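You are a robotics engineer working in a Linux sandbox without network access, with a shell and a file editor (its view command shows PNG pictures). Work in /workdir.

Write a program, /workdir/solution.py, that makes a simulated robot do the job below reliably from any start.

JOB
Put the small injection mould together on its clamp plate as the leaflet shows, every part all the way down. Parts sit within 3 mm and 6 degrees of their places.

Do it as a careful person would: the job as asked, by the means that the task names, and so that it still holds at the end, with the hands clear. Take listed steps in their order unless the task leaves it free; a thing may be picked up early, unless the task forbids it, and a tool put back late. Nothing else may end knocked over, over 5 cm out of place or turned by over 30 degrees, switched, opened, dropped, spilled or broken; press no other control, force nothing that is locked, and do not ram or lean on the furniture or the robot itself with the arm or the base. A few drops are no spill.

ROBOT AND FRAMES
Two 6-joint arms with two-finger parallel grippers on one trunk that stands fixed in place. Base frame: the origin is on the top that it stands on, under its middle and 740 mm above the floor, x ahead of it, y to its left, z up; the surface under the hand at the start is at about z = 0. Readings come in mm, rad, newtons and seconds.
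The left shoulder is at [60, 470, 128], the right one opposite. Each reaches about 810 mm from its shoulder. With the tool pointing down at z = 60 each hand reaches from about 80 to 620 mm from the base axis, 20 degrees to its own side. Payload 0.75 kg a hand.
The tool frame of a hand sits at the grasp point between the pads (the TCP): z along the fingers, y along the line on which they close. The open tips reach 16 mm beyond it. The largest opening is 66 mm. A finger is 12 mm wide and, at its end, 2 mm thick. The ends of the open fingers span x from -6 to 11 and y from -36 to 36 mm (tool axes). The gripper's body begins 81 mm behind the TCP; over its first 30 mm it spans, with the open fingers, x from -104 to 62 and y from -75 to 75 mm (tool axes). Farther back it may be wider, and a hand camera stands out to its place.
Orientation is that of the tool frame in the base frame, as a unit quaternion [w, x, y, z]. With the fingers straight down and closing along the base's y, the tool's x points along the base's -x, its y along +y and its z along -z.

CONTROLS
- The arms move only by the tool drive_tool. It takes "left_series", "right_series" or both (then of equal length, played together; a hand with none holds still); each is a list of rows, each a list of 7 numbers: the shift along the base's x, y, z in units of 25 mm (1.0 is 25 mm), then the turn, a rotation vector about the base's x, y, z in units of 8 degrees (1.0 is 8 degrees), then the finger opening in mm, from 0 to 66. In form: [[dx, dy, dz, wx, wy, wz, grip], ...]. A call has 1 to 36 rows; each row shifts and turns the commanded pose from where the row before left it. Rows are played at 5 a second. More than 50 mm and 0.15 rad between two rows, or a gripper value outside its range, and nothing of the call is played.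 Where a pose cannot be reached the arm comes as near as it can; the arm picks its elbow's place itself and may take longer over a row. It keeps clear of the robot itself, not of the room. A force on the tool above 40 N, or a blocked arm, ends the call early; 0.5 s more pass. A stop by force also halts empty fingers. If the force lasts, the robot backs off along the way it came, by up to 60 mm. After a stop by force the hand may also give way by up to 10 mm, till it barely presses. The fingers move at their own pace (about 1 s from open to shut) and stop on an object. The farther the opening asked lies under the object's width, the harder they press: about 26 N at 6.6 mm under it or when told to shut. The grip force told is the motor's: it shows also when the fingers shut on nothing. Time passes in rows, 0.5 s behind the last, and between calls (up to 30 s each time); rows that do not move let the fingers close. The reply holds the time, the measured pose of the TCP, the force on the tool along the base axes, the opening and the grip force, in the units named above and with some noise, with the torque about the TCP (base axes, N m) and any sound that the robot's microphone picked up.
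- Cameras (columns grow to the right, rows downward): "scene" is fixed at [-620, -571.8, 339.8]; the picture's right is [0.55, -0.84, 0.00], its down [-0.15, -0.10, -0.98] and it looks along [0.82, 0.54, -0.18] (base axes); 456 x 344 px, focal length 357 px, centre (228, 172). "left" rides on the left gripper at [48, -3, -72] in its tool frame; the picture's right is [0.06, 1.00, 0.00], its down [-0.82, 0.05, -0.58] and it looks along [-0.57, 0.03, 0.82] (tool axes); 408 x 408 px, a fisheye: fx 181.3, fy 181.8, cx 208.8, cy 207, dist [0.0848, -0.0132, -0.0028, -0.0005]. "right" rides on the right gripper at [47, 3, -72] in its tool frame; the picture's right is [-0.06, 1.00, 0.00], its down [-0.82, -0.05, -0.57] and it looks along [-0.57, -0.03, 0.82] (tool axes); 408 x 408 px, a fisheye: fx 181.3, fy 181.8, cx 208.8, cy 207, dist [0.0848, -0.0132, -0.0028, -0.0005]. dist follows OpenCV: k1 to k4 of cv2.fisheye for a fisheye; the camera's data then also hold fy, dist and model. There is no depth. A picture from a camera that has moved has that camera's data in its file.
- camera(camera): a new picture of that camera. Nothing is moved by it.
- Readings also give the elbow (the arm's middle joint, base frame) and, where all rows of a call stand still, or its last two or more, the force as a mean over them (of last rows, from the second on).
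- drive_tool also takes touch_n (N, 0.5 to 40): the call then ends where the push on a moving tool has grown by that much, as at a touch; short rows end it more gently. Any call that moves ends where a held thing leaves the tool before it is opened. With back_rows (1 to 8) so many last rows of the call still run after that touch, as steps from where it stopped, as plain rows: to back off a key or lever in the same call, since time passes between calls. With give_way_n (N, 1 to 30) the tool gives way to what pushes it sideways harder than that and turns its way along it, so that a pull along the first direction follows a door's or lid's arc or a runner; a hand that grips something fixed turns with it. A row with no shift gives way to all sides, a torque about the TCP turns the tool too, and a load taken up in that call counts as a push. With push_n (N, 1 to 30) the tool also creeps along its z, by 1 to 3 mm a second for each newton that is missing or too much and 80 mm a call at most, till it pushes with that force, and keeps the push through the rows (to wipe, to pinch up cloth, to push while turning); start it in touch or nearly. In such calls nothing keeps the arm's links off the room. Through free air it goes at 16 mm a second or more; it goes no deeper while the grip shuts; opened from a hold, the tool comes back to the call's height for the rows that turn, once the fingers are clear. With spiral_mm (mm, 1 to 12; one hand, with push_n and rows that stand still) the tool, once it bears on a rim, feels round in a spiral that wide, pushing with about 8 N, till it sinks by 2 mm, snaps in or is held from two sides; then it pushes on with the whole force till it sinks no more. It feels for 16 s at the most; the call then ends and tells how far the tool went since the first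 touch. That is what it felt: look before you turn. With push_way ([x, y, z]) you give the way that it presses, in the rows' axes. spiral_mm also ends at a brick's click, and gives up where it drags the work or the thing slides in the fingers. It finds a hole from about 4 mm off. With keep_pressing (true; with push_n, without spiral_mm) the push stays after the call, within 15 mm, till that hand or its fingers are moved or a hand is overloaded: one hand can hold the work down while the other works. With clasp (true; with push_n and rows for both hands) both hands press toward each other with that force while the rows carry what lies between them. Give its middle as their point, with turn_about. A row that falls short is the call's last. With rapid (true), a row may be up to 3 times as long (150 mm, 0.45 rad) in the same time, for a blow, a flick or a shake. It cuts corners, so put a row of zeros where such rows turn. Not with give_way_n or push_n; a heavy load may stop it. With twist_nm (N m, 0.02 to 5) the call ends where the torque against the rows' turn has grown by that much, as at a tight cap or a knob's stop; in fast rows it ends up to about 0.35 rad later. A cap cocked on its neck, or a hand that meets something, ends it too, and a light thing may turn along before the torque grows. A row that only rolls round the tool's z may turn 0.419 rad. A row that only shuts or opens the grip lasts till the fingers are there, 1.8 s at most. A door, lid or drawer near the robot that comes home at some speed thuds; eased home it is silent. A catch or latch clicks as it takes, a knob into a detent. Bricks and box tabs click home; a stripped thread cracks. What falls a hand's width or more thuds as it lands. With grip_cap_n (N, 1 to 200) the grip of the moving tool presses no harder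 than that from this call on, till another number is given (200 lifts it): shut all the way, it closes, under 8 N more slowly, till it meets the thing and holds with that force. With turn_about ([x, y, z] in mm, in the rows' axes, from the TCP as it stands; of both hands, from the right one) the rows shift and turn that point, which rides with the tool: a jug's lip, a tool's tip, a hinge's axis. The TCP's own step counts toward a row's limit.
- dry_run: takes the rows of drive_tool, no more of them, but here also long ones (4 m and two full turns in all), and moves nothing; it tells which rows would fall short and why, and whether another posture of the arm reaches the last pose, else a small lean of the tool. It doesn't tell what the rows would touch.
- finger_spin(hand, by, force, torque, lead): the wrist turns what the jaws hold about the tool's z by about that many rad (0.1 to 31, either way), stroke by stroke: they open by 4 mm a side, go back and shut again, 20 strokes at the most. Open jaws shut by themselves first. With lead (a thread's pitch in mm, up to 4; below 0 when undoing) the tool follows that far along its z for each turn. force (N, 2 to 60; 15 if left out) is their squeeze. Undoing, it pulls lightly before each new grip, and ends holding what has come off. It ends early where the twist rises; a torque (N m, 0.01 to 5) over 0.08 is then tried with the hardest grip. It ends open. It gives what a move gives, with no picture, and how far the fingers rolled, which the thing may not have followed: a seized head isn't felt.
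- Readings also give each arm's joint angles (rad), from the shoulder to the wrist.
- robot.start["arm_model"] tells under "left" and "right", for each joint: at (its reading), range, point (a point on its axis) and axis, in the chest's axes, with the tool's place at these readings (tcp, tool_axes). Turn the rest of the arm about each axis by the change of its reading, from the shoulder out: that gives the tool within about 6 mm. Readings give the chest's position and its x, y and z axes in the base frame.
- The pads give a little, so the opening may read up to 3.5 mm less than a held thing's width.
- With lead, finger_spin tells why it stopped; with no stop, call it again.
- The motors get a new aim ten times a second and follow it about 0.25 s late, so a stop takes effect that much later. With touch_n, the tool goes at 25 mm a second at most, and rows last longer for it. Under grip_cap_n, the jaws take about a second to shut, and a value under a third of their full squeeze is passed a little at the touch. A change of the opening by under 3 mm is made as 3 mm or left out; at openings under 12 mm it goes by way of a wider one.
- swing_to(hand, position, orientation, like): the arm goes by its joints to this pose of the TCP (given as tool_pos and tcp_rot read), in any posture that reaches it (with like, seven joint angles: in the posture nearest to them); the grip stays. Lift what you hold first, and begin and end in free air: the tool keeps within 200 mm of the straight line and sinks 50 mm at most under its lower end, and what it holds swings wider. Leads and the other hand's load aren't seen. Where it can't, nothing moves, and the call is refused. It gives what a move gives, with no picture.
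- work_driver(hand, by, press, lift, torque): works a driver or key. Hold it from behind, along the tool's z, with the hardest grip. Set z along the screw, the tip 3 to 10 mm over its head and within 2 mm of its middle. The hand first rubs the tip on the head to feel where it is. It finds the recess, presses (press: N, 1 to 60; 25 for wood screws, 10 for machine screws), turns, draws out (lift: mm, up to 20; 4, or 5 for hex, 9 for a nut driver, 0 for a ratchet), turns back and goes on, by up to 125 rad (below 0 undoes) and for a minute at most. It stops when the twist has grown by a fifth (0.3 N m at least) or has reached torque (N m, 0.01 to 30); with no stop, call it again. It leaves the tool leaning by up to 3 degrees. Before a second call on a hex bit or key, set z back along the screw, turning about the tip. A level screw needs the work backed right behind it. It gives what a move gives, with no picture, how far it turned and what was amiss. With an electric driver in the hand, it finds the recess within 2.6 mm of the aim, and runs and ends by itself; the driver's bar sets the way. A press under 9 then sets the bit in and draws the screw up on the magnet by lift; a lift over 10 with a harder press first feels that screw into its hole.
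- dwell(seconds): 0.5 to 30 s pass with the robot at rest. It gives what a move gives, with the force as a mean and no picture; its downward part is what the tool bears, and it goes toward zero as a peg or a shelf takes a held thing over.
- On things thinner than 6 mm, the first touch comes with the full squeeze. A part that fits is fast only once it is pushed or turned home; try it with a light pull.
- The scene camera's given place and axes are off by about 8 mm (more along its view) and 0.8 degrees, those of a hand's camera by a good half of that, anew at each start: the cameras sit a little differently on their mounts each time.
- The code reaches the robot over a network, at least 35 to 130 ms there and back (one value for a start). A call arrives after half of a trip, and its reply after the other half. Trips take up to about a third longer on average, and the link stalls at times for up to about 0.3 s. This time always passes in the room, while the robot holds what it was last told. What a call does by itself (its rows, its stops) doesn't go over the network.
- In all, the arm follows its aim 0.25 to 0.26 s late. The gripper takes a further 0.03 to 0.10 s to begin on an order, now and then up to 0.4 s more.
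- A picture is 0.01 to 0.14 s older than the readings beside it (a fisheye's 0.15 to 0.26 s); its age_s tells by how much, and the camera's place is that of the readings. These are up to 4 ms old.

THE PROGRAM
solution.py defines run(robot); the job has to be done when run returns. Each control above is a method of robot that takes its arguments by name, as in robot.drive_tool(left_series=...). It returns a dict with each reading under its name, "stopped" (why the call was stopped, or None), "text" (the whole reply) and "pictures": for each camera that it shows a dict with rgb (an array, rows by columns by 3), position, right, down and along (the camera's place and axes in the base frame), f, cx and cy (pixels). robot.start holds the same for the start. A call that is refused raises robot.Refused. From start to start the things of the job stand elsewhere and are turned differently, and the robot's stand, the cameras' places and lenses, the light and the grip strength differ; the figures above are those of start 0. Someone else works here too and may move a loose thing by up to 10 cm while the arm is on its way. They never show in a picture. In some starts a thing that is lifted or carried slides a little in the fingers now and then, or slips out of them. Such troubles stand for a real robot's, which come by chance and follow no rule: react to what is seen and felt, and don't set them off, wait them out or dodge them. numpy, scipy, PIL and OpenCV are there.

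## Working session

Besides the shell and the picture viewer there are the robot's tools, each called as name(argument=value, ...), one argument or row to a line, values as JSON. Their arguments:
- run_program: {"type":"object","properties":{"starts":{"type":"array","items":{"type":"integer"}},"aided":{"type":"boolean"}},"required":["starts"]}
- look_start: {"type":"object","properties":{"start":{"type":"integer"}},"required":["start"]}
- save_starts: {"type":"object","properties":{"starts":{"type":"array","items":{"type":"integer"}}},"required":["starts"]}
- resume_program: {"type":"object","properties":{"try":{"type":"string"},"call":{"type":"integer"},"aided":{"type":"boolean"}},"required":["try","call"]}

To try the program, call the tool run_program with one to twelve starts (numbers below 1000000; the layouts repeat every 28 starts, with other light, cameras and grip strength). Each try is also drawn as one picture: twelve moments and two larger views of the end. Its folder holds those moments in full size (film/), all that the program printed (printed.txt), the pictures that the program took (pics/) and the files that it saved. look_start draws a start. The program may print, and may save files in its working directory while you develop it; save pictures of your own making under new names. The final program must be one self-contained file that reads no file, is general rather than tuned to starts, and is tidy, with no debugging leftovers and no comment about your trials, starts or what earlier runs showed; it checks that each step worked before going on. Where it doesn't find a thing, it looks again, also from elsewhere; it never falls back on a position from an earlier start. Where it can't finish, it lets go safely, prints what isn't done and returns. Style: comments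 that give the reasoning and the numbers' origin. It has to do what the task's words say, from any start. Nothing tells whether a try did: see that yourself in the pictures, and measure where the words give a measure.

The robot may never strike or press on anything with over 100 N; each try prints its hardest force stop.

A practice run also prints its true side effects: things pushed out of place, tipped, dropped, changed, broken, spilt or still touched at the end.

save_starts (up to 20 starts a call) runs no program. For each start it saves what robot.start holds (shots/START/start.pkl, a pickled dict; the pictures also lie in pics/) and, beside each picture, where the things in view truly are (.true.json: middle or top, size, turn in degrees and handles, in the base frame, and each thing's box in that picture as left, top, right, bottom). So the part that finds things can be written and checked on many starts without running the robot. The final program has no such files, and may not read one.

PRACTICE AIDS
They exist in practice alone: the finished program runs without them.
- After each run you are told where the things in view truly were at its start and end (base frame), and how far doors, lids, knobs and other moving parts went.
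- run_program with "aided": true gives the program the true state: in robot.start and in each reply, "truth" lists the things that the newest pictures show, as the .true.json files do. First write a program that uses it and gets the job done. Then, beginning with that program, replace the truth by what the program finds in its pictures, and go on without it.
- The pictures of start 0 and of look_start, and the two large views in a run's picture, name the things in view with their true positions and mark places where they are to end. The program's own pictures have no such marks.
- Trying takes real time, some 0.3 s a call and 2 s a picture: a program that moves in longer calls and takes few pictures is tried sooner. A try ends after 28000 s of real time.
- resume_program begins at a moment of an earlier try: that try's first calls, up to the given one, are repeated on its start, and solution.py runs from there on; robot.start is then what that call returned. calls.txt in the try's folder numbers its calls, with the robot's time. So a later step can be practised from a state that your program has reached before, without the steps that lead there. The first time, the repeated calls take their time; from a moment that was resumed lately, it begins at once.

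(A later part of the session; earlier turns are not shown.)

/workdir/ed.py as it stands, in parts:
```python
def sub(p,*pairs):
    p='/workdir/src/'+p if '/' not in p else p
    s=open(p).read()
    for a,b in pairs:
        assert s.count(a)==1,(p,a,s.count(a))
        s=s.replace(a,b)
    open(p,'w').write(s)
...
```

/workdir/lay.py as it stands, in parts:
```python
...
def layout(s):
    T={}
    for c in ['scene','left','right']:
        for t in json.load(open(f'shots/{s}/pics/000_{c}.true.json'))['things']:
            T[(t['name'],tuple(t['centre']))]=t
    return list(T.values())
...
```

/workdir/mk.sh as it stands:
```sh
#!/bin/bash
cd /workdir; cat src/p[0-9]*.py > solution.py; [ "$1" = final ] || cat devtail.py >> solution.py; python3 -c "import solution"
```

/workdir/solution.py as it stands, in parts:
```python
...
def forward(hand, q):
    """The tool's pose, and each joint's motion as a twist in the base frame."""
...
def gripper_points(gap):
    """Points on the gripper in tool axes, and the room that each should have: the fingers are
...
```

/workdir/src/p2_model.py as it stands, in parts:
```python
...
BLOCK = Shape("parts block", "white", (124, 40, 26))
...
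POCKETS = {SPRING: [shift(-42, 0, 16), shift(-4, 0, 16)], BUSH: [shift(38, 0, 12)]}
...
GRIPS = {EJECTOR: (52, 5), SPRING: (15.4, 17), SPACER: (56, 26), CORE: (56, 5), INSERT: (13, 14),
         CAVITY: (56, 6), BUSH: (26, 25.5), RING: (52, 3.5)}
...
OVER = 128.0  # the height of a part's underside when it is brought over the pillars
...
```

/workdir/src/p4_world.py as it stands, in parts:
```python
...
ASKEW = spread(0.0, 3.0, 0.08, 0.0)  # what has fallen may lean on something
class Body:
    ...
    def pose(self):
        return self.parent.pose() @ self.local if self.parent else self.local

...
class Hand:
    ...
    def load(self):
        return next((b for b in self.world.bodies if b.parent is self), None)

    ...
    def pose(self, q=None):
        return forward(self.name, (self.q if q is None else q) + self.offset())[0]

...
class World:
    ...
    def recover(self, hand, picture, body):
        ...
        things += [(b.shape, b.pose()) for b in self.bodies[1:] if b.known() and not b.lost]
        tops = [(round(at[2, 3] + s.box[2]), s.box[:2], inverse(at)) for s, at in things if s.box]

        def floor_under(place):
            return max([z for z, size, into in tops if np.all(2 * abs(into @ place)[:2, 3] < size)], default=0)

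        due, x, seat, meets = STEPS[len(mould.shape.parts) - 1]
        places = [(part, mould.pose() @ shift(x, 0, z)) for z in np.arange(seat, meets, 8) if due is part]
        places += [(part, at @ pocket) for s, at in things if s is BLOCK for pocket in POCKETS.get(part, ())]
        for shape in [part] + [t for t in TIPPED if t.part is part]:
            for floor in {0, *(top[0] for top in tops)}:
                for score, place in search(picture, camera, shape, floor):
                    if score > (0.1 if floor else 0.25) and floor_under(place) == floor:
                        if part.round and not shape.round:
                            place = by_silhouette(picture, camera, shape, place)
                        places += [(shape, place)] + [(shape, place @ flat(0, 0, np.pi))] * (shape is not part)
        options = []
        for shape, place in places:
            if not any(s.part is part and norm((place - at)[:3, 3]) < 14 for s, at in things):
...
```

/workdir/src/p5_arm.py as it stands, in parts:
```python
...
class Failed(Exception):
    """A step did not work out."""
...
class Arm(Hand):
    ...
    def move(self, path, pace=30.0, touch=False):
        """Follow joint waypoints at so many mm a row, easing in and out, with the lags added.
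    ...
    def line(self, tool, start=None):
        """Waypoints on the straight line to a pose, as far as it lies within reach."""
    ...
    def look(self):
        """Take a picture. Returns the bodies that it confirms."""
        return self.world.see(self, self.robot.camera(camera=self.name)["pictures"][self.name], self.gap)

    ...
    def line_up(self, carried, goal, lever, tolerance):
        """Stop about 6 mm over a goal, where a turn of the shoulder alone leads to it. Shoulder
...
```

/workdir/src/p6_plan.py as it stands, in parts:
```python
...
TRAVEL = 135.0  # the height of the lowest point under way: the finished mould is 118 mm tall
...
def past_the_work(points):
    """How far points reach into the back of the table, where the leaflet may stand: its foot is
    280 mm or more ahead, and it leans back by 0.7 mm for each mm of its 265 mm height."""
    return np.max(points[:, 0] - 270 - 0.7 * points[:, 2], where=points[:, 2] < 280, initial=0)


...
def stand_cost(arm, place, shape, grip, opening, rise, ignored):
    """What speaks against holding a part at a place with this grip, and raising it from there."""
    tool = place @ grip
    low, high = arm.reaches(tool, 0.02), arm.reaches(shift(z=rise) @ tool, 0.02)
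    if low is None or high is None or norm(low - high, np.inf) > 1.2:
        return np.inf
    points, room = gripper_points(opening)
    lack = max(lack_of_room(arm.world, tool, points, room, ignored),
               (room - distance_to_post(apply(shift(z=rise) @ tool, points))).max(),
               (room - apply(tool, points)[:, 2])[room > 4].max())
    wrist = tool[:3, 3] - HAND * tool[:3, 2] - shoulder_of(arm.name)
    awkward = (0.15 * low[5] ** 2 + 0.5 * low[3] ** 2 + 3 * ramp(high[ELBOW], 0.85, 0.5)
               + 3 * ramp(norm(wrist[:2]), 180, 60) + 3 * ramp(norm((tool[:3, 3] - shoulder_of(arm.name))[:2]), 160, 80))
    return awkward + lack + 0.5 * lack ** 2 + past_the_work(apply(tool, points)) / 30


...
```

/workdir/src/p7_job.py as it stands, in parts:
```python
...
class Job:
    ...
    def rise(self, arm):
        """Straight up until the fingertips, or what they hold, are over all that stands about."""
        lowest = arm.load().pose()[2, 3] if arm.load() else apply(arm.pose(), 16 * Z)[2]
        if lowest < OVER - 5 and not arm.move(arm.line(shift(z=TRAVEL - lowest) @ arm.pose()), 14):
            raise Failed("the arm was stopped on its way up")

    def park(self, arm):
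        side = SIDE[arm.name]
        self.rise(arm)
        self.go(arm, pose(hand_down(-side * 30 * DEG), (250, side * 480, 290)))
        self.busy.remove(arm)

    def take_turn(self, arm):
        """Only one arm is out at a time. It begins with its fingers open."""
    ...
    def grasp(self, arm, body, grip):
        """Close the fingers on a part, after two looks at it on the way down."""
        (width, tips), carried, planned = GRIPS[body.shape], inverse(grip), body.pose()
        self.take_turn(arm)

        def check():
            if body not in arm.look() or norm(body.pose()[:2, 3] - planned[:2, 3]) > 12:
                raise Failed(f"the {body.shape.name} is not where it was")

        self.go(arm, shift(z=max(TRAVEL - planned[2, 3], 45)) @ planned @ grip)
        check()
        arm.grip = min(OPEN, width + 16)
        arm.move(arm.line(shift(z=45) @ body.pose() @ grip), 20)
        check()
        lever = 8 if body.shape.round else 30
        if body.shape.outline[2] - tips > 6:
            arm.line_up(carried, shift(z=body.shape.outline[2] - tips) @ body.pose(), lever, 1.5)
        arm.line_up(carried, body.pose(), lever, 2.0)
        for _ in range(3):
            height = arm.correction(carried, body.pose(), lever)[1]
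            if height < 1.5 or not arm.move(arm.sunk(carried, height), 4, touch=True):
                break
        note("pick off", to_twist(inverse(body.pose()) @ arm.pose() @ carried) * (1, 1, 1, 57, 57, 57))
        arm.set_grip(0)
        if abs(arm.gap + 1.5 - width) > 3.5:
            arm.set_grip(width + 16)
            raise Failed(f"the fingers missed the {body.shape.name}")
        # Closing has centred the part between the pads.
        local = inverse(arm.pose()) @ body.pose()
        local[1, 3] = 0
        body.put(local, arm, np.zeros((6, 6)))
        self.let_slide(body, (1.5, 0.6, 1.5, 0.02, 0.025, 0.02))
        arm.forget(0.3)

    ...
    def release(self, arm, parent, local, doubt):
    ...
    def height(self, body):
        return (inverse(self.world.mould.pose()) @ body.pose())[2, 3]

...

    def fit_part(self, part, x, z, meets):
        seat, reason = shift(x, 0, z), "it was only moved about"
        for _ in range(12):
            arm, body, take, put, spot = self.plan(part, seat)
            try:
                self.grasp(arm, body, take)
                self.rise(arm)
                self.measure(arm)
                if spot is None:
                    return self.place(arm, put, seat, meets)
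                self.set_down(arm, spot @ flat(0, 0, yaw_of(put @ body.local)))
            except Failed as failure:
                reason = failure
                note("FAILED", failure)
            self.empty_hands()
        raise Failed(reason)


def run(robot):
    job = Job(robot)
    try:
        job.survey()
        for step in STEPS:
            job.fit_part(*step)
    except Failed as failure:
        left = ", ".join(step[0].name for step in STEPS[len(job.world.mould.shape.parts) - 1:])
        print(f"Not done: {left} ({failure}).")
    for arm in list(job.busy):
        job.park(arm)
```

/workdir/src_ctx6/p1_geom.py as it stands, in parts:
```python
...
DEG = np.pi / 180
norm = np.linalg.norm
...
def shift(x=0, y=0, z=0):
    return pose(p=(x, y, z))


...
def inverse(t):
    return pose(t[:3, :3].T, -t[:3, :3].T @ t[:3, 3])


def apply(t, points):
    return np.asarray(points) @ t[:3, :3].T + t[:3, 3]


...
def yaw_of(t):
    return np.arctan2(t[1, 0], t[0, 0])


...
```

```bash
cd /workdir && cat ed.py && python3 - <<'E'
from ed import *
sub('src/p7_job.py',
('''        """Straight up until the fingertips, or what they hold, are over all that stands about."""
        lowest = arm.load().pose()[2, 3] if arm.load() else apply(arm.pose(), 16 * Z)[2]
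        if lowest < OVER - 5 and not arm.move(arm.line(shift(z=TRAVEL - lowest) @ arm.pose()), 14):
            raise Failed("the arm was stopped on its way up")
''','''        """Straight up until the fingertips, or what they hold, are over all that stands about."""
        for aside in 0, 0, 15, 30:
            tool = arm.pose()
            lowest = arm.load().pose()[2, 3] if arm.load() else apply(tool, 16 * Z)[2]
            if aside and lowest < OVER - 5:
                # The robot won't let the gripper come nearer to the post, so it backs off first.
                arm.move(arm.line(shift(*aside * tool[:2, 3] / norm(tool[:2, 3]), 5) @ tool), 5, touch=True)
            if lowest > OVER - 5 or arm.move(arm.line(shift(z=TRAVEL - lowest) @ arm.pose()), 14):
                return
        raise Failed("the arm was stopped on its way up")
'''),
('''        (width, tips), carried, planned = GRIPS[body.shape], inverse(grip), body.pose()
        self.take_turn(arm)

        def check():
            if body not in arm.look() or norm(body.pose()[:2, 3] - planned[:2, 3]) > 12:
                raise Failed(f"the {body.shape.name} is not where it was")
''','''        shape, carried, planned = body.shape, inverse(grip), body.pose()
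        width, tips = GRIPS[shape]
        self.take_turn(arm)

        def check():
            seen, moved = arm.look(), inverse(planned) @ body.pose()
            if body not in seen or body.shape is not shape or norm(moved[:2, 3]) > 12 or abs(yaw_of(moved)) > 20 * DEG:
                raise Failed(f"the {shape.name} is not where it was")
'''),
('''        lever = 8 if body.shape.round else 30
        if body.shape.outline[2] - tips > 6:
            arm.line_up(carried, shift(z=body.shape.outline[2] - tips) @ body.pose(), lever, 1.5)''',
'''        lever = 8 if shape.round else 30
        if shape.outline[2] - tips > 6:
            arm.line_up(carried, shift(z=shape.outline[2] - tips) @ body.pose(), lever, 1.5)'''),
('''raise Failed(f"the fingers missed the {body.shape.name}")''','''raise Failed(f"the fingers missed the {shape.name}")'''),
('''    for arm in list(job.busy):
        job.park(arm)
''','''    for arm in list(job.busy):
        job.withdraw(arm)
'''),
('''    def fit_part(self, part, x, z, meets):''','''    def withdraw(self, arm):
        """At the end: take the hand clear. A load that found no room is let down where it is."""
        try:
            if arm.load():
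                arm.move(arm.line(shift(z=-arm.load().pose()[2, 3] - 6) @ arm.pose()), 5, touch=True)
                self.release(arm, None, arm.load().pose(), ASKEW)
            self.park(arm)
        except Failed as failure:
            print(f"The {arm.name} hand could not be parked ({failure}).")

    def fit_part(self, part, x, z, meets):'''))
sub('src/p6_plan.py',
('''    return awkward + lack + 0.5 * lack ** 2 + past_the_work(apply(tool, points)) / 30
''','''    behind = past_the_work(apply(tool, points))
    return awkward + lack + 0.5 * lack ** 2 + behind / 30 + (max(0, behind - 50) / 6) ** 2
'''))
sub('src/p4_world.py',
('''        places += [(part, at @ pocket) for s, at in things if s is BLOCK for pocket in POCKETS.get(part, ())]
''','''        places += [(part, at @ pocket) for s, at in things if s is BLOCK for pocket in POCKETS.get(part, ())]
        places.append((body.shape, before))
'''))
E
grep -n "past_the_work" src/*.py; cat lay.py | head -30; ls shots | wc -l; cat shots/0/pics/*scene*.true.json | head -c 1500
```

```text
def sub(p,*pairs):
    p='/workdir/src/'+p if '/' not in p else p
    s=open(p).read()
    for a,b in pairs:
        assert s.count(a)==1,(p,a,s.count(a))
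        s=s.replace(a,b)
    open(p,'w').write(s)
def between(p,a,b,new):
    p='/workdir/src/'+p
    s=open(p).read();i=s.index(a);k=s.index(b,i) if b else len(s)
    open(p,'w').write(s[:i]+new+s[k:])
src/p6_plan.py:44:def past_the_work(points):
src/p6_plan.py:69:        return lack_of_room(arm.world, tool, points, room) + past_the_work(apply(tool, points)) / 15
src/p6_plan.py:103:                     + past_the_work(apply(tool, points)) / 100)
src/p6_plan.py:130:    behind = past_the_work(apply(tool, points))
import pickle,json,numpy as np
def layout(s):
    T={}
    for c in ['scene','left','right']:
        for t in json.load(open(f'shots/{s}/pics/000_{c}.true.json'))['things']:
            T[(t['name'],tuple(t['centre']))]=t
    return list(T.values())
if __name__=='__main__':
    names=set()
    for s in range(28):
        L=layout(s)
        names|={t['name'] for t in L}
        ab={'mould clamp plate':'CL','ejector pin plate':'ej','spacer block':'sp','core plate':'co','cavity plate':'ca','core insert':'in','locating ring':'ri','sprue bush':'bu','return spring':'s'}
        out=[]
        for n,a in ab.items():
            for t in L:
                if t['name']==n: out.append(f"{a}({t['centre'][0]:.0f},{t['centre'][1]:.0f}"+(f",{t['yaw']:.0f})" if a in('CL','ej','sp','co','ca','bu') else ')'))
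        lf=[t for t in L if 'leaf' in t['name'] or 'sheet' in t['name'] or 'card' in t['name']]
        print(s,' '.join(out),[(t['centre'],t['yaw']) for t in lf])
    print(names)
32
{"time_s": 0.0, "things": [{"name": "mould clamp plate", "centre": [165.0, 9.0, 54.0], "size": [190.0, 84.0, 107.0], "yaw": -65.0, "tilt": 0, "foot_top_z": [0.0, 107.0], "box": [187, 186, 245, 230]}, {"name": "spacer block", "centre": [17.0, 121.0, 22.0], "size": [24.0, 56.0, 44.0], "yaw": -119.0, "tilt": 0, "foot_top_z": [0.0, 44.0], "box": [133, 212, 156, 233]}, {"name": "spacer block", "centre": [-10.0, 189.0, 22.0], "size": [24.0, 56.0, 44.0], "yaw": -80.0, "tilt": 0, "foot_top_z": [0.0, 44.0], "box": [108, 210, 130, 232]}, {"name": "ejector pin plate", "centre": [127.0, 265.0, 39.0], "size": [94.0, 52.0, 78.0], "yaw": -79.0, "tilt": 0, "foot_top_z": [0.0, 78.0], "box": [121, 187, 155, 214]}, {"name": "return spring", "centre": [0.0, -107.0, 31.0], "size": [16.0, 16.0, 30.0], "yaw": -108.0, "tilt": 0, "foot_top_z": [16.0, 46.0], "box": [206, 232, 213, 243]}, {"name": "return spring", "centre": [-12.0, -144.0, 31.0], "size": [16.0, 16.0, 30.0], "yaw": -108.0, "tilt": 0, "foot_top_z": [16.0, 46.0], "box": [216, 237, 223, 248]}, {"name": "core plate", "centre": [243.0, 302.0, 10.0], "size": [150.0, 56.0, 20.0], "yaw": -82.0, "tilt": 0, "foot_top_z": [0.0, 20.0], "box": [133, 192, 165, 205]}, {"name": "core insert", "centre": [55.0, -112.0, 12.0], "size": [21.0, 21.0, 24.0], "yaw": -83.0, "tilt": 0, "foot_top_z": [0.0, 24.0], "box": [222, 234, 229, 244]}, {"name": "core insert", "centre": [68.0, -197.0, 12.0], "size": [21.0, 21.0, 24.0], "yaw": -72.0, "tilt": 0, "foot_top_z":
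```

```bash
cd /workdir && ./mk.sh && cat > an17.py <<'E'
import pickle,glob,sys,numpy as np
import solution as S
from lay import layout
print([(t['name'][:7],t['centre'],t['size'],t['yaw']) for t in layout(0) if t['centre'][0]>330 or 'leaf' in t['name']])
print(sorted((int(t['centre'][0]),int(t['centre'][1]),int(t['yaw'])) for s in range(28) for t in layout(s) if 'leaf' in t['name']))
for run in sorted(glob.glob('runs/'+sys.argv[1]+'*')):
    L=pickle.load(open(run+'/log.pkl','rb'));pts=S.gripper_points(40)[0];best=(0,)
    for e in L:
        if e[0]=='move':
            p=S.apply(S.forward(e[1],e[3])[0],pts);v=np.where(p[:,2]<280,p[:,0]-270-.7*p[:,2],0);k=v.argmax()
            if v[k]>best[0]: best=(v[k],p[k].round())
    print(run,best)
E
python3 an17.py 022; python3 an17.py 025
```

```text
[('sensor ', [559.0, 511.0, 25.0], [39.0, 56.0, 41.0], -89.0), ('sensor ', [557.0, 571.0, 25.0], [39.0, 56.0, 41.0], -89.0), ('brass b', [554.0, -461.0, 15.0], [22.0, 22.0, 22.0], 0.0), ('sensor ', [630.0, 511.0, 25.0], [39.0, 56.0, 41.0], -93.0)]
[(380, 116, -85), (412, -136, -104), (430, 117, -93), (450, 115, -91), (456, 64, -85), (458, 13, -92), (458, 50, -89), (460, 155, -95), (469, -4, -100), (469, 95, -95), (471, 114, -103), (474, 24, -102), (475, -7, -93)]
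runs/022_start100 (0,)
runs/022_start101 (np.float64(13.66728586505944), array([359., -25., 107.]))
runs/022_start102 (np.float64(23.933525268399748), array([361., 157.,  96.]))
runs/022_start103 (np.float64(11.438732308555743), array([285., 272.,   6.]))
runs/022_start104 (np.float64(26.954077595041497), array([371., -88., 105.]))
runs/022_start105 (0,)
runs/022_start106 (0,)
runs/022_start107 (0,)
runs/022_start108 (np.float64(44.62791731645201), array([337.,  68.,  32.]))
runs/022_start109 (0,)
runs/022_start110 (np.float64(1.5209193354719872), array([ 288., -191.,   23.]))
runs/022_start111 (np.float64(25.443310299521993), array([ 300., -227.,    7.]))
[('sensor ', [559.0, 511.0, 25.0], [39.0, 56.0, 41.0], -89.0), ('sensor ', [557.0, 571.0, 25.0], [39.0, 56.0, 41.0], -89.0), ('brass b', [554.0, -461.0, 15.0], [22.0, 22.0, 22.0], 0.0), ('sensor ', [630.0, 511.0, 25.0], [39.0, 56.0, 41.0], -93.0)]
[(380, 116, -85), (412, -136, -104), (430, 117, -93), (450, 115, -91), (456, 64, -85), (458, 13, -92), (458, 50, -89), (460, 155, -95), (469, -4, -100), (469, 95, -95), (471, 114, -103), (474, 24, -102), (475, -7, -93)]
runs/025_start100 (np.float64(174.7376663341059), array([ 501., -233.,   80.]))
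runs/025_start102 (0,)
```

```bash
cd /workdir && python3 - <<'E'
from ed import *
sub('src/p6_plan.py',
('''    """How far points reach into the back of the table, where the leaflet may stand: its foot is
    280 mm or more ahead, and it leans back by 0.7 mm for each mm of its 265 mm height."""
    return np.max(points[:, 0] - 270 - 0.7 * points[:, 2], where=points[:, 2] < 280, initial=0)
''','''    """The cost of reaching into the back of the table, where the leaflet may stand: its foot is
    280 mm or more ahead, and it leans back by 0.7 mm for each mm of its 265 mm height. It mostly
    stands well behind that, so the first 50 mm are cheap."""
    depth = np.max(points[:, 0] - 270 - 0.7 * points[:, 2], where=points[:, 2] < 280, initial=0)
    return depth / 30 + (max(0, depth - 50) / 6) ** 2
'''),
('past_the_work(apply(tool, points)) / 15','2 * past_the_work(apply(tool, points))'),
('past_the_work(apply(tool, points)) / 100','0.3 * past_the_work(apply(tool, points))'),
('''    behind = past_the_work(apply(tool, points))
    return awkward + lack + 0.5 * lack ** 2 + behind / 30 + (max(0, behind - 50) / 6) ** 2
''','''    return awkward + lack + 0.5 * lack ** 2 + past_the_work(apply(tool, points))
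'''))
E
./mk.sh; cat sm.py
```

```text
"""one line per placed part"""
import sys,re,glob
for pat in sys.argv[1:]:
  for run in sorted(glob.glob(f'runs/{pat}*')):
    print('==',run[5:]);line=''
    for l in open(run+'/notes.txt'):
        l=l.rstrip();w=l.split()
        if not w or l.startswith('  '): continue
        num=lambda s:[float(x) for x in re.findall(r'-?\d+\.?\d*',s)]
        if w[0]=='PLAN':
            if line: print(line)
            m=re.match(r'PLAN (\w+) (\w+).*? (-?\d+)\.00 (\w+) (RELAY)? ?pitch (\d+)',l);line=f'{m[1][:4]}{m[2][:2]} {m[4][0]}{m[6]}{m[5] or ""}'
        elif w[0]=='pick': v=num(l);line+=f' pk({v[0]:.0f},{v[1]:.0f},{v[2]:.0f})'
        elif w[0]=='vantage': v=num(l);line+=f' V{100*v[0]:.0f}'+(f'[{v[1]:.0f},{v[2]:.0f}]' if abs(v[1])+abs(v[2])>4 else '')
        elif w[0]=='miss': v=num(l);line+=f' m{v[0]:.1f}/{v[1]:.0f}'
        elif w[0]=='engaged': line+=f' e{"" if w[1]=="True" else "T"}{float(w[2]):.0f}'
        elif w[0]=='lowered': line+=f' l{"T" if w[1]=="True" else ""}{float(w[2]):.1f}'
        elif w[0]=="pressed": line+=f" p{float(w[1]):.1f}"
        elif w[0]=='verify': v=num(l);line+=f' v({v[0]:.1f},{v[1]:.1f},{v[2]:.1f};{max(abs(v[3]),abs(v[4])):.1f};{100*v[6]:.0f})'
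        elif w[0]=='ODD': line+=' !'+w[1]+('F' if 'passed its limit' in l else 'SLIP' if 'left the tool' in l else l[8:150])
        else: line+=' | '+l[:170]
    print(line)
```

run_program(
  starts=[196,197,198,199,200,201,202,203,204,205,206,207],
  aided=false,
)

```text
start 196: the program ran to its end; ended at 736 s after 341 calls; force stops 1, the hardest at 40 N; side effects: none; picture: runs/026_start196/film.png
truly, at the start (base frame, mm): mould clamp plate middle [165.0, 9.0, 54.0], turned -65.0 degrees; spacer block middle [17.0, 121.0, 22.0], turned -119.0 degrees; spacer block middle [-10.0, 189.0, 22.0], turned -80.0 degrees; ejector pin plate middle [127.0, 265.0, 39.0], turned -79.0 degrees; return spring middle [0.0, -107.0, 31.0], turned -108.0 degrees; return spring middle [-12.0, -144.0, 31.0], turned -108.0 degrees; core plate middle [243.0, 302.0, 10.0], turned -82.0 degrees; core insert middle [55.0, -112.0, 12.0], turned -83.0 degrees; core insert middle [68.0, -197.0, 12.0], turned -72.0 degrees; cavity plate middle [225.0, -198.0, 11.0], turned -102.0 degrees; sprue bush middle [-24.0, -184.0, 30.0], turned -108.0 degrees; locating ring middle [93.0, -272.0, 6.0], turned -63.0 degrees; brass bush middle [554.0, -461.0, 15.0], turned 0.0 degrees; brass bush middle [554.0, -498.0, 15.0], turned 0.0 degrees; brass bush middle [554.0, -541.0, 15.0], turned 0.0 degrees; brass bush middle [606.0, -462.0, 15.0], turned 0.0 degrees
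truly, at the end (base frame, mm): mould clamp plate middle [163.0, 6.0, 54.0], turned -66.0 degrees; spacer block middle [188.0, -51.0, 38.0], turned -66.0 degrees; spacer block middle [138.0, 62.0, 38.0], turned -66.0 degrees; ejector pin plate middle [163.0, 6.0, 55.0], turned -66.0 degrees; return spring middle [147.0, 40.0, 45.0], turned -102.0 degrees; core plate middle [163.0, 5.0, 70.0], turned -66.0 degrees; core insert middle [171.0, -13.0, 82.0], turned -88.0 degrees; core insert middle [155.0, 23.0, 82.0], turned -75.0 degrees; cavity plate middle [163.0, 6.0, 91.0], turned -66.0 degrees; locating ring middle [163.0, 5.0, 108.0], turned -70.0 degrees; brass bush middle [606.0, -462.0, 15.0], turned 0.0 degrees

start 197: the program ran to its end; ended at 776 s after 363 calls; force stops 1, the hardest at 40 N; side effects: none; picture: runs/026_start197/film.png
truly, at the start (base frame, mm): mould clamp plate middle [145.0, -30.0, 54.0], turned 77.0 degrees; spacer block middle [141.0, -172.0, 22.0], turned 81.0 degrees; spacer block middle [227.0, -286.0, 22.0], turned 72.0 degrees; ejector pin plate middle [119.0, -292.0, 39.0], turned 121.0 degrees; return spring middle [201.0, 151.0, 31.0], turned 77.0 degrees; return spring middle [210.0, 188.0, 31.0], turned 77.0 degrees; core plate middle [6.0, -202.0, 10.0], turned 102.0 degrees; core insert middle [43.0, 74.0, 12.0], turned 107.0 degrees; core insert middle [139.0, 215.0, 12.0], turned 74.0 degrees; cavity plate middle [30.0, 269.0, 11.0], turned 70.0 degrees; sprue bush middle [219.0, 229.0, 30.0], turned 77.0 degrees; locating ring middle [127.0, 283.0, 6.0], turned 86.0 degrees; parts block middle [211.0, 192.0, 13.0], turned 77.0 degrees
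truly, at the end (base frame, mm): mould clamp plate middle [143.0, -23.0, 54.0], turned 77.0 degrees; spacer block middle [158.0, 37.0, 38.0], turned 76.0 degrees; spacer block middle [129.0, -84.0, 38.0], turned 76.0 degrees; ejector pin plate middle [143.0, -23.0, 55.0], turned 76.0 degrees; return spring middle [152.0, 13.0, 45.0], turned 69.0 degrees; core plate middle [144.0, -23.0, 70.0], turned 77.0 degrees; cavity plate middle [143.0, -23.0, 91.0], turned 77.0 degrees; sprue bush middle [143.0, -23.0, 98.0], turned 79.0 degrees; locating ring middle [143.0, -23.0, 108.0], turned 92.0 degrees; parts block middle [211.0, 191.0, 13.0], turned 78.0 degrees

start 198: the program ran to its end; ended at 789 s after 381 calls; force stops 2, the hardest at 40 N; side effects: none; picture: runs/026_start198/film.png
truly, at the start (base frame, mm): mould clamp plate middle [133.0, -3.0, 54.0], turned 96.0 degrees; spacer block middle [238.0, -124.0, 22.0], turned 87.0 degrees; spacer block middle [249.0, -206.0, 22.0], turned 69.0 degrees; ejector pin plate middle [145.0, -273.0, 39.0], turned 74.0 degrees; return spring middle [264.0, 166.0, 31.0], turned 105.0 degrees; return spring middle [254.0, 203.0, 31.0], turned 105.0 degrees; core plate middle [16.0, -162.0, 10.0], turned 100.0 degrees; core insert middle [76.0, 130.0, 12.0], turned 79.0 degrees; core insert middle [165.0, 197.0, 12.0], turned 84.0 degrees; cavity plate middle [32.0, 252.0, 11.0], turned 106.0 degrees; sprue bush middle [242.0, 243.0, 30.0], turned 105.0 degrees; locating ring middle [169.0, 314.0, 6.0], turned 97.0 degrees; parts block middle [252.0, 207.0, 13.0], turned 105.0 degrees
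truly, at the end (base frame, mm): mould clamp plate middle [132.0, 8.0, 54.0], turned 96.0 degrees; spacer block middle [125.0, 69.0, 38.0], turned 96.0 degrees; spacer block middle [138.0, -54.0, 38.0], turned 96.0 degrees; ejector pin plate middle [132.0, 8.0, 55.0], turned 96.0 degrees; core plate middle [132.0, 8.0, 70.0], turned 96.0 degrees; cavity plate middle [132.0, 8.0, 91.0], turned 96.0 degrees; sprue bush middle [131.0, 8.0, 98.0], turned 108.0 degrees; locating ring middle [132.0, 8.0, 108.0], turned 87.0 degrees; parts block middle [252.0, 206.0, 13.0], turned 105.0 degrees

start 199: the program ran to its end; ended at 738 s after 350 calls; force stops 1, the hardest at 40 N; side effects: none; picture: runs/026_start199/film.png
truly, at the start (base frame, mm): mould clamp plate middle [135.0, -5.0, 54.0], turned -78.0 degrees; spacer block middle [3.0, 128.0, 22.0], turned -98.0 degrees; spacer block middle [39.0, 251.0, 22.0], turned -56.0 degrees; ejector pin plate middle [148.0, 224.0, 39.0], turned -115.0 degrees; return spring middle [48.0, -207.0, 31.0], turned -99.0 degrees; return spring middle [42.0, -245.0, 31.0], turned -99.0 degrees; core plate middle [265.0, 140.0, 10.0], turned -108.0 degrees; core insert middle [157.0, -140.0, 12.0], turned -68.0 degrees; core insert middle [104.0, -147.0, 12.0], turned -60.0 degrees; cavity plate middle [261.0, -240.0, 11.0], turned -111.0 degrees; sprue bush middle [36.0, -286.0, 30.0], turned -99.0 degrees; locating ring middle [152.0, -314.0, 6.0], turned -87.0 degrees; mould leaflet middle [456.0, 64.0, 133.0], turned -85.0 degrees; parts block middle [42.0, -249.0, 13.0], turned -99.0 degrees
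truly, at the end (base frame, mm): mould clamp plate middle [135.0, -7.0, 54.0], turned -78.0 degrees; spacer block middle [147.0, -68.0, 38.0], turned -78.0 degrees; spacer block middle [122.0, 54.0, 38.0], turned -78.0 degrees; ejector pin plate middle [134.0, -7.0, 55.0], turned -78.0 degrees; core plate middle [134.0, -7.0, 70.0], turned -78.0 degrees; cavity plate middle [135.0, -7.0, 91.0], turned -78.0 degrees; sprue bush middle [134.0, -8.0, 98.0], turned -104.0 degrees; locating ring middle [134.0, -7.0, 108.0], turned -93.0 degrees; parts block middle [44.0, -248.0, 13.0], turned -101.0 degrees

start 200: the program ran to its end; ended at 781 s after 364 calls; force stops 0; side effects: none; picture: runs/026_start200/film.png
truly, at the start (base frame, mm): mould clamp plate middle [170.0, 7.0, 54.0], turned 52.0 degrees; spacer block middle [312.0, -38.0, 22.0], turned 89.0 degrees; spacer block middle [254.0, -190.0, 22.0], turned 104.0 degrees; ejector pin plate middle [165.0, -246.0, 39.0], turned 72.0 degrees; return spring middle [287.0, 159.0, 31.0], turned 81.0 degrees; return spring middle [293.0, 197.0, 31.0], turned 81.0 degrees; core plate middle [31.0, -223.0, 10.0], turned 82.0 degrees; core insert middle [142.0, 139.0, 12.0], turned 83.0 degrees; core insert middle [211.0, 140.0, 12.0], turned 95.0 degrees; cavity plate middle [45.0, 286.0, 11.0], turned 115.0 degrees; sprue bush middle [299.0, 238.0, 30.0], turned 81.0 degrees; locating ring middle [213.0, 376.0, 6.0], turned 100.0 degrees; parts block middle [294.0, 201.0, 13.0], turned 81.0 degrees
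truly, at the end (base frame, mm): mould clamp plate middle [169.0, 11.0, 54.0], turned 53.0 degrees; spacer block middle [131.0, -38.0, 38.0], turned 53.0 degrees; spacer block middle [207.0, 60.0, 38.0], turned 53.0 degrees; ejector pin plate middle [168.0, 11.0, 55.0], turned 52.0 degrees; return spring middle [191.0, 41.0, 45.0], turned 44.0 degrees; return spring middle [145.0, -18.0, 45.0], turned 45.0 degrees; core plate middle [168.0, 11.0, 70.0], turned 53.0 degrees; cavity plate middle [169.0, 11.0, 91.0], turned 53.0 degrees; sprue bush middle [169.0, 11.0, 98.0], turned 86.0 degrees; locating ring middle [169.0, 11.0, 108.0], turned 92.0 degrees; parts block middle [294.0, 200.0, 13.0], turned 81.0 degrees

start 201: the program ran to its end; ended at 808 s after 378 calls; force stops 0; side effects: none; picture: runs/026_start201/film.png
truly, at the start (base frame, mm): mould clamp plate middle [163.0, 54.0, 54.0], turned -87.0 degrees; spacer block middle [24.0, 119.0, 22.0], turned -84.0 degrees; spacer block middle [15.0, 215.0, 22.0], turned -128.0 degrees; ejector pin plate middle [123.0, 285.0, 39.0], turned -86.0 degrees; return spring middle [52.0, -90.0, 31.0], turned -104.0 degrees; return spring middle [43.0, -127.0, 31.0], turned -104.0 degrees; core plate middle [220.0, 269.0, 10.0], turned -73.0 degrees; core insert middle [157.0, -161.0, 12.0], turned -86.0 degrees; core insert middle [104.0, -141.0, 12.0], turned -106.0 degrees; cavity plate middle [271.0, -165.0, 11.0], turned -101.0 degrees; sprue bush middle [33.0, -167.0, 30.0], turned -104.0 degrees; locating ring middle [77.0, -301.0, 6.0], turned -98.0 degrees; brass bush middle [554.0, -461.0, 15.0], turned 0.0 degrees; brass bush middle [554.0, -498.0, 15.0], turned 0.0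 degrees; brass bush middle [606.0, -462.0, 15.0], turned 0.0 degrees; parts bin middle [630.0, -500.0, 60.0], turned -89.0 degrees
truly, at the end (base frame, mm): mould clamp plate middle [161.0, 48.0, 54.0], turned -87.0 degrees; spacer block middle [165.0, -14.0, 38.0], turned -87.0 degrees; spacer block middle [159.0, 110.0, 38.0], turned -87.0 degrees; ejector pin plate middle [161.0, 48.0, 55.0], turned -87.0 degrees; core plate middle [161.0, 48.0, 70.0], turned -87.0 degrees; cavity plate middle [161.0, 48.0, 91.0], turned -87.0 degrees; sprue bush middle [161.0, 48.0, 99.0], turned -98.0 degrees; locating ring middle [161.0, 47.0, 108.0], turned -94.0 degrees

start 202: the program ran to its end; ended at 726 s after 343 calls; force stops 0; side effects: none; picture: runs/026_start202/film.png
truly, at the start (base frame, mm): mould clamp plate middle [167.0, 16.0, 54.0], turned -91.0 degrees; spacer block middle [75.0, 105.0, 22.0], turned -59.0 degrees; spacer block middle [36.0, 268.0, 22.0], turned -82.0 degrees; ejector pin plate middle [123.0, 207.0, 39.0], turned -69.0 degrees; return spring middle [15.0, -194.0, 31.0], turned -105.0 degrees; return spring middle [5.0, -231.0, 31.0], turned -105.0 degrees; core plate middle [247.0, 263.0, 10.0], turned -120.0 degrees; core insert middle [166.0, -186.0, 12.0], turned -68.0 degrees; core insert middle [12.0, -98.0, 12.0], turned -123.0 degrees; cavity plate middle [266.0, -251.0, 11.0], turned -86.0 degrees; sprue bush middle [-6.0, -272.0, 30.0], turned -105.0 degrees; locating ring middle [183.0, -273.0, 6.0], turned -84.0 degrees; mould leaflet middle [458.0, 13.0, 133.0], turned -92.0 degrees; parts block middle [4.0, -235.0, 13.0], turned -105.0 degrees
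truly, at the end (base frame, mm): mould clamp plate middle [164.0, 9.0, 54.0], turned -92.0 degrees; spacer block middle [163.0, -53.0, 38.0], turned -91.0 degrees; spacer block middle [166.0, 71.0, 38.0], turned -92.0 degrees; ejector pin plate middle [164.0, 9.0, 55.0], turned -92.0 degrees; core plate middle [164.0, 9.0, 70.0], turned -92.0 degrees; core insert middle [163.0, -11.0, 82.0], turned -39.0 degrees; cavity plate middle [164.0, 10.0, 91.0], turned -91.0 degrees; sprue bush middle [164.0, 9.0, 98.0], turned -103.0 degrees; locating ring middle [164.0, 9.0, 108.0], turned -84.0 degrees; parts block middle [4.0, -234.0, 13.0], turned -105.0 degrees

start 203: the program ran to its end; ended at 764 s after 343 calls; force stops 0; side effects: none; picture: runs/026_start203/film.png
truly, at the start (base frame, mm): mould clamp plate middle [128.0, 50.0, 54.0], turned -90.0 degrees; spacer block middle [39.0, 104.0, 22.0], turned -123.0 degrees; spacer block middle [34.0, 180.0, 22.0], turned -62.0 degrees; ejector pin plate middle [132.0, 249.0, 39.0], turned -122.0 degrees; return spring middle [-21.0, -89.0, 31.0], turned -94.0 degrees; return spring middle [-23.0, -127.0, 31.0], turned -94.0 degrees; core plate middle [264.0, 191.0, 10.0], turned -70.0 degrees; core insert middle [227.0, -99.0, 12.0], turned -66.0 degrees; core insert middle [39.0, -151.0, 12.0], turned -92.0 degrees; cavity plate middle [259.0, -248.0, 11.0], turned -89.0 degrees; sprue bush middle [-26.0, -169.0, 30.0], turned -94.0 degrees; locating ring middle [38.0, -276.0, 6.0], turned -107.0 degrees; mould leaflet middle [458.0, 50.0, 133.0], turned -89.0 degrees; brass bush middle [554.0, -461.0, 15.0], turned 0.0 degrees; brass bush middle [554.0, -498.0, 15.0], turned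 0.0 degrees; brass bush middle [554.0, -541.0, 15.0], turned 0.0 degrees
truly, at the end (base frame, mm): mould clamp plate middle [128.0, 47.0, 54.0], turned -90.0 degrees; spacer block middle [128.0, -15.0, 38.0], turned 90.0 degrees; spacer block middle [127.0, 109.0, 38.0], turned -90.0 degrees; ejector pin plate middle [128.0, 47.0, 55.0], turned 91.0 degrees; return spring middle [128.0, 9.0, 45.0], turned 124.0 degrees; core plate middle [128.0, 47.0, 70.0], turned -90.0 degrees; core insert middle [128.0, 27.0, 82.0], turned -82.0 degrees; cavity plate middle [127.0, 47.0, 91.0], turned -90.0 degrees; sprue bush middle [127.0, 47.0, 98.0], turned -90.0 degrees; locating ring middle [127.0, 47.0, 108.0], turned -106.0 degrees; brass bush middle [606.0, -462.0, 15.0], turned 0.0 degrees

start 204: the program ran to its end; ended at 726 s after 341 calls; force stops 2, the hardest at 40 N; side effects: none; picture: runs/026_start204/film.png
truly, at the start (base frame, mm): mould clamp plate middle [141.0, 49.0, 54.0], turned -117.0 degrees; spacer block middle [-15.0, 154.0, 22.0], turned -119.0 degrees; spacer block middle [61.0, 195.0, 22.0], turned -118.0 degrees; ejector pin plate middle [77.0, 287.0, 39.0], turned -114.0 degrees; return spring middle [-9.0, -129.0, 31.0], turned -79.0 degrees; return spring middle [-2.0, -166.0, 31.0], turned -79.0 degrees; core plate middle [213.0, 324.0, 10.0], turned -80.0 degrees; core insert middle [142.0, -89.0, 12.0], turned -104.0 degrees; core insert middle [98.0, -171.0, 12.0], turned -63.0 degrees; cavity plate middle [279.0, -190.0, 11.0], turned -92.0 degrees; sprue bush middle [6.0, -207.0, 30.0], turned -79.0 degrees; locating ring middle [159.0, -226.0, 6.0], turned -98.0 degrees; mould leaflet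 middle [469.0, 95.0, 133.0], turned -95.0 degrees; brass bush middle [554.0, -448.0, 15.0], turned 0.0 degrees; brass bush middle [554.0, -491.0, 15.0], turned 0.0 degrees; brass bush middle [554.0, -411.0, 15.0], turned 0.0 degrees
truly, at the end (base frame, mm): mould clamp plate middle [141.0, 47.0, 54.0], turned -117.0 degrees; spacer block middle [113.0, -9.0, 38.0], turned -117.0 degrees; spacer block middle [169.0, 102.0, 38.0], turned -117.0 degrees; ejector pin plate middle [141.0, 47.0, 55.0], turned -117.0 degrees; core plate middle [140.0, 47.0, 70.0], turned -117.0 degrees; core insert middle [149.0, 64.0, 82.0], turned -102.0 degrees; core insert middle [131.0, 29.0, 82.0], turned -63.0 degrees; cavity plate middle [141.0, 47.0, 91.0], turned -117.0 degrees; sprue bush middle [140.0, 46.0, 98.0], turned -95.0 degrees; locating ring middle [140.0, 46.0, 108.0], turned -94.0 degrees

start 205: the program ran to its end; ended at 688 s after 333 calls; force stops 1, the hardest at 40 N; side effects: none; picture: runs/026_start205/film.png
truly, at the start (base frame, mm): mould clamp plate middle [156.0, -40.0, 54.0], turned -69.0 degrees; spacer block middle [16.0, 95.0, 22.0], turned -74.0 degrees; spacer block middle [-13.0, 211.0, 22.0], turned -86.0 degrees; ejector pin plate middle [117.0, 167.0, 39.0], turned -79.0 degrees; return spring middle [40.0, -173.0, 31.0], turned -94.0 degrees; return spring middle [38.0, -211.0, 31.0], turned -94.0 degrees; core plate middle [248.0, 225.0, 10.0], turned -106.0 degrees; core insert middle [116.0, -173.0, 12.0], turned -94.0 degrees; core insert middle [134.0, -255.0, 12.0], turned -70.0 degrees; cavity plate middle [213.0, -260.0, 11.0], turned -85.0 degrees; sprue bush middle [35.0, -253.0, 30.0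], turned -94.0 degrees; locating ring middle [117.0, -346.0, 6.0], turned -79.0 degrees; mould leaflet middle [412.0, -136.0, 133.0], turned -104.0 degrees; parts block middle [37.0, -215.0, 13.0], turned -94.0 degrees
truly, at the end (base frame, mm): mould clamp plate middle [153.0, -45.0, 54.0], turned -70.0 degrees; spacer block middle [175.0, -104.0, 38.0], turned -70.0 degrees; spacer block middle [132.0, 13.0, 38.0], turned -70.0 degrees; ejector pin plate middle [153.0, -45.0, 55.0], turned -70.0 degrees; return spring middle [166.0, -81.0, 45.0], turned -107.0 degrees; return spring middle [140.0, -10.0, 45.0], turned -109.0 degrees; core plate middle [153.0, -45.0, 70.0], turned -70.0 degrees; core insert middle [160.0, -64.0, 82.0], turned -92.0 degrees; cavity plate middle [153.0, -45.0, 91.0], turned -70.0 degrees; sprue bush middle [153.0, -46.0, 98.0], turned -100.0 degrees; locating ring middle [153.0, -46.0, 108.0], turned -71.0 degrees; mould leaflet middle [412.0, -136.0, 133.0], turned -104.0 degrees; parts block middle [37.0, -215.0, 13.0], turned -93.0 degrees

start 206: the program ran to its end; ended at 738 s after 362 calls; force stops 1, the hardest at 40 N; side effects: none; picture: runs/026_start206/film.png
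truly, at the start (base frame, mm): mould clamp plate middle [154.0, -7.0, 54.0], turned -73.0 degrees; spacer block middle [44.0, 148.0, 22.0], turned -112.0 degrees; spacer block middle [-13.0, 230.0, 22.0], turned -53.0 degrees; ejector pin plate middle [92.0, 240.0, 39.0], turned -70.0 degrees; return spring middle [21.0, -224.0, 31.0], turned -85.0 degrees; return spring middle [25.0, -262.0, 31.0], turned -85.0 degrees; core plate middle [255.0, 206.0, 10.0], turned -116.0 degrees; core insert middle [250.0, -130.0, 12.0], turned -102.0 degrees; core insert middle [125.0, -209.0, 12.0], turned -119.0 degrees; cavity plate middle [267.0, -267.0, 11.0], turned -107.0 degrees; sprue bush middle [28.0, -304.0, 30.0], turned -85.0 degrees; locating ring middle [154.0, -322.0, 6.0], turned -98.0 degrees; mould leaflet middle [474.0, 24.0, 133.0], turned -102.0 degrees; parts block middle [25.0, -266.0, 13.0], turned -85.0 degrees
truly, at the end (base frame, mm): mould clamp plate middle [153.0, -9.0, 54.0], turned -73.0 degrees; spacer block middle [171.0, -68.0, 38.0], turned -73.0 degrees; spacer block middle [135.0, 50.0, 38.0], turned -73.0 degrees; ejector pin plate middle [153.0, -9.0, 55.0], turned -73.0 degrees; return spring middle [141.0, 26.0, 45.0], turned -91.0 degrees; return spring middle [164.0, -45.0, 45.0], turned -112.0 degrees; core plate middle [153.0, -9.0, 70.0], turned -73.0 degrees; core insert middle [159.0, -28.0, 82.0], turned -69.0 degrees; cavity plate middle [153.0, -9.0, 91.0], turned -73.0 degrees; sprue bush middle [153.0, -9.0, 98.0], turned -82.0 degrees; locating ring middle [153.0, -9.0, 108.0], turned -96.0 degrees; parts block middle [25.0, -265.0, 13.0], turned -86.0 degrees

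start 207: the program ran to its end; ended at 673 s after 345 calls; force stops 3, the hardest at 41 N; side effects: none; picture: runs/026_start207/film.png
truly, at the start (base frame, mm): mould clamp plate middle [128.0, -56.0, 54.0], turned 101.0 degrees; spacer block middle [257.0, -97.0, 22.0], turned 72.0 degrees; spacer block middle [230.0, -235.0, 22.0], turned 95.0 degrees; ejector pin plate middle [117.0, -246.0, 39.0], turned 113.0 degrees; return spring middle [179.0, 84.0, 31.0], turned 84.0 degrees; return spring middle [183.0, 121.0, 31.0], turned 84.0 degrees; core plate middle [4.0, -269.0, 10.0], turned 71.0 degrees; core insert middle [43.0, 119.0, 12.0], turned 54.0 degrees; core insert middle [166.0, 242.0, 12.0], turned 69.0 degrees; cavity plate middle [9.0, 233.0, 11.0], turned 122.0 degrees; sprue bush middle [187.0, 163.0, 30.0], turned 84.0 degrees; locating ring middle [157.0, 321.0, 6.0], turned 122.0 degrees
truly, at the end (base frame, mm): mould clamp plate middle [123.0, -46.0, 54.0], turned 99.0 degrees; spacer block middle [134.0, -108.0, 38.0], turned 100.0 degrees; spacer block middle [114.0, 14.0, 38.0], turned 99.0 degrees; ejector pin plate middle [123.0, -46.0, 55.0], turned 99.0 degrees; core plate middle [123.0, -46.0, 70.0], turned 99.0 degrees; core insert middle [127.0, -66.0, 82.0], turned 62.0 degrees; cavity plate middle [127.0, -45.0, 112.0], turned 103.0 degrees; sprue bush middle [187.0, 163.0, 30.0], turned 84.0 degrees; locating ring middle [157.0, 321.0, 6.0], turned 122.0 degrees
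Not done: cavity plate, sprue bush, locating ring (the cavity plate has slipped from the fingers).
```

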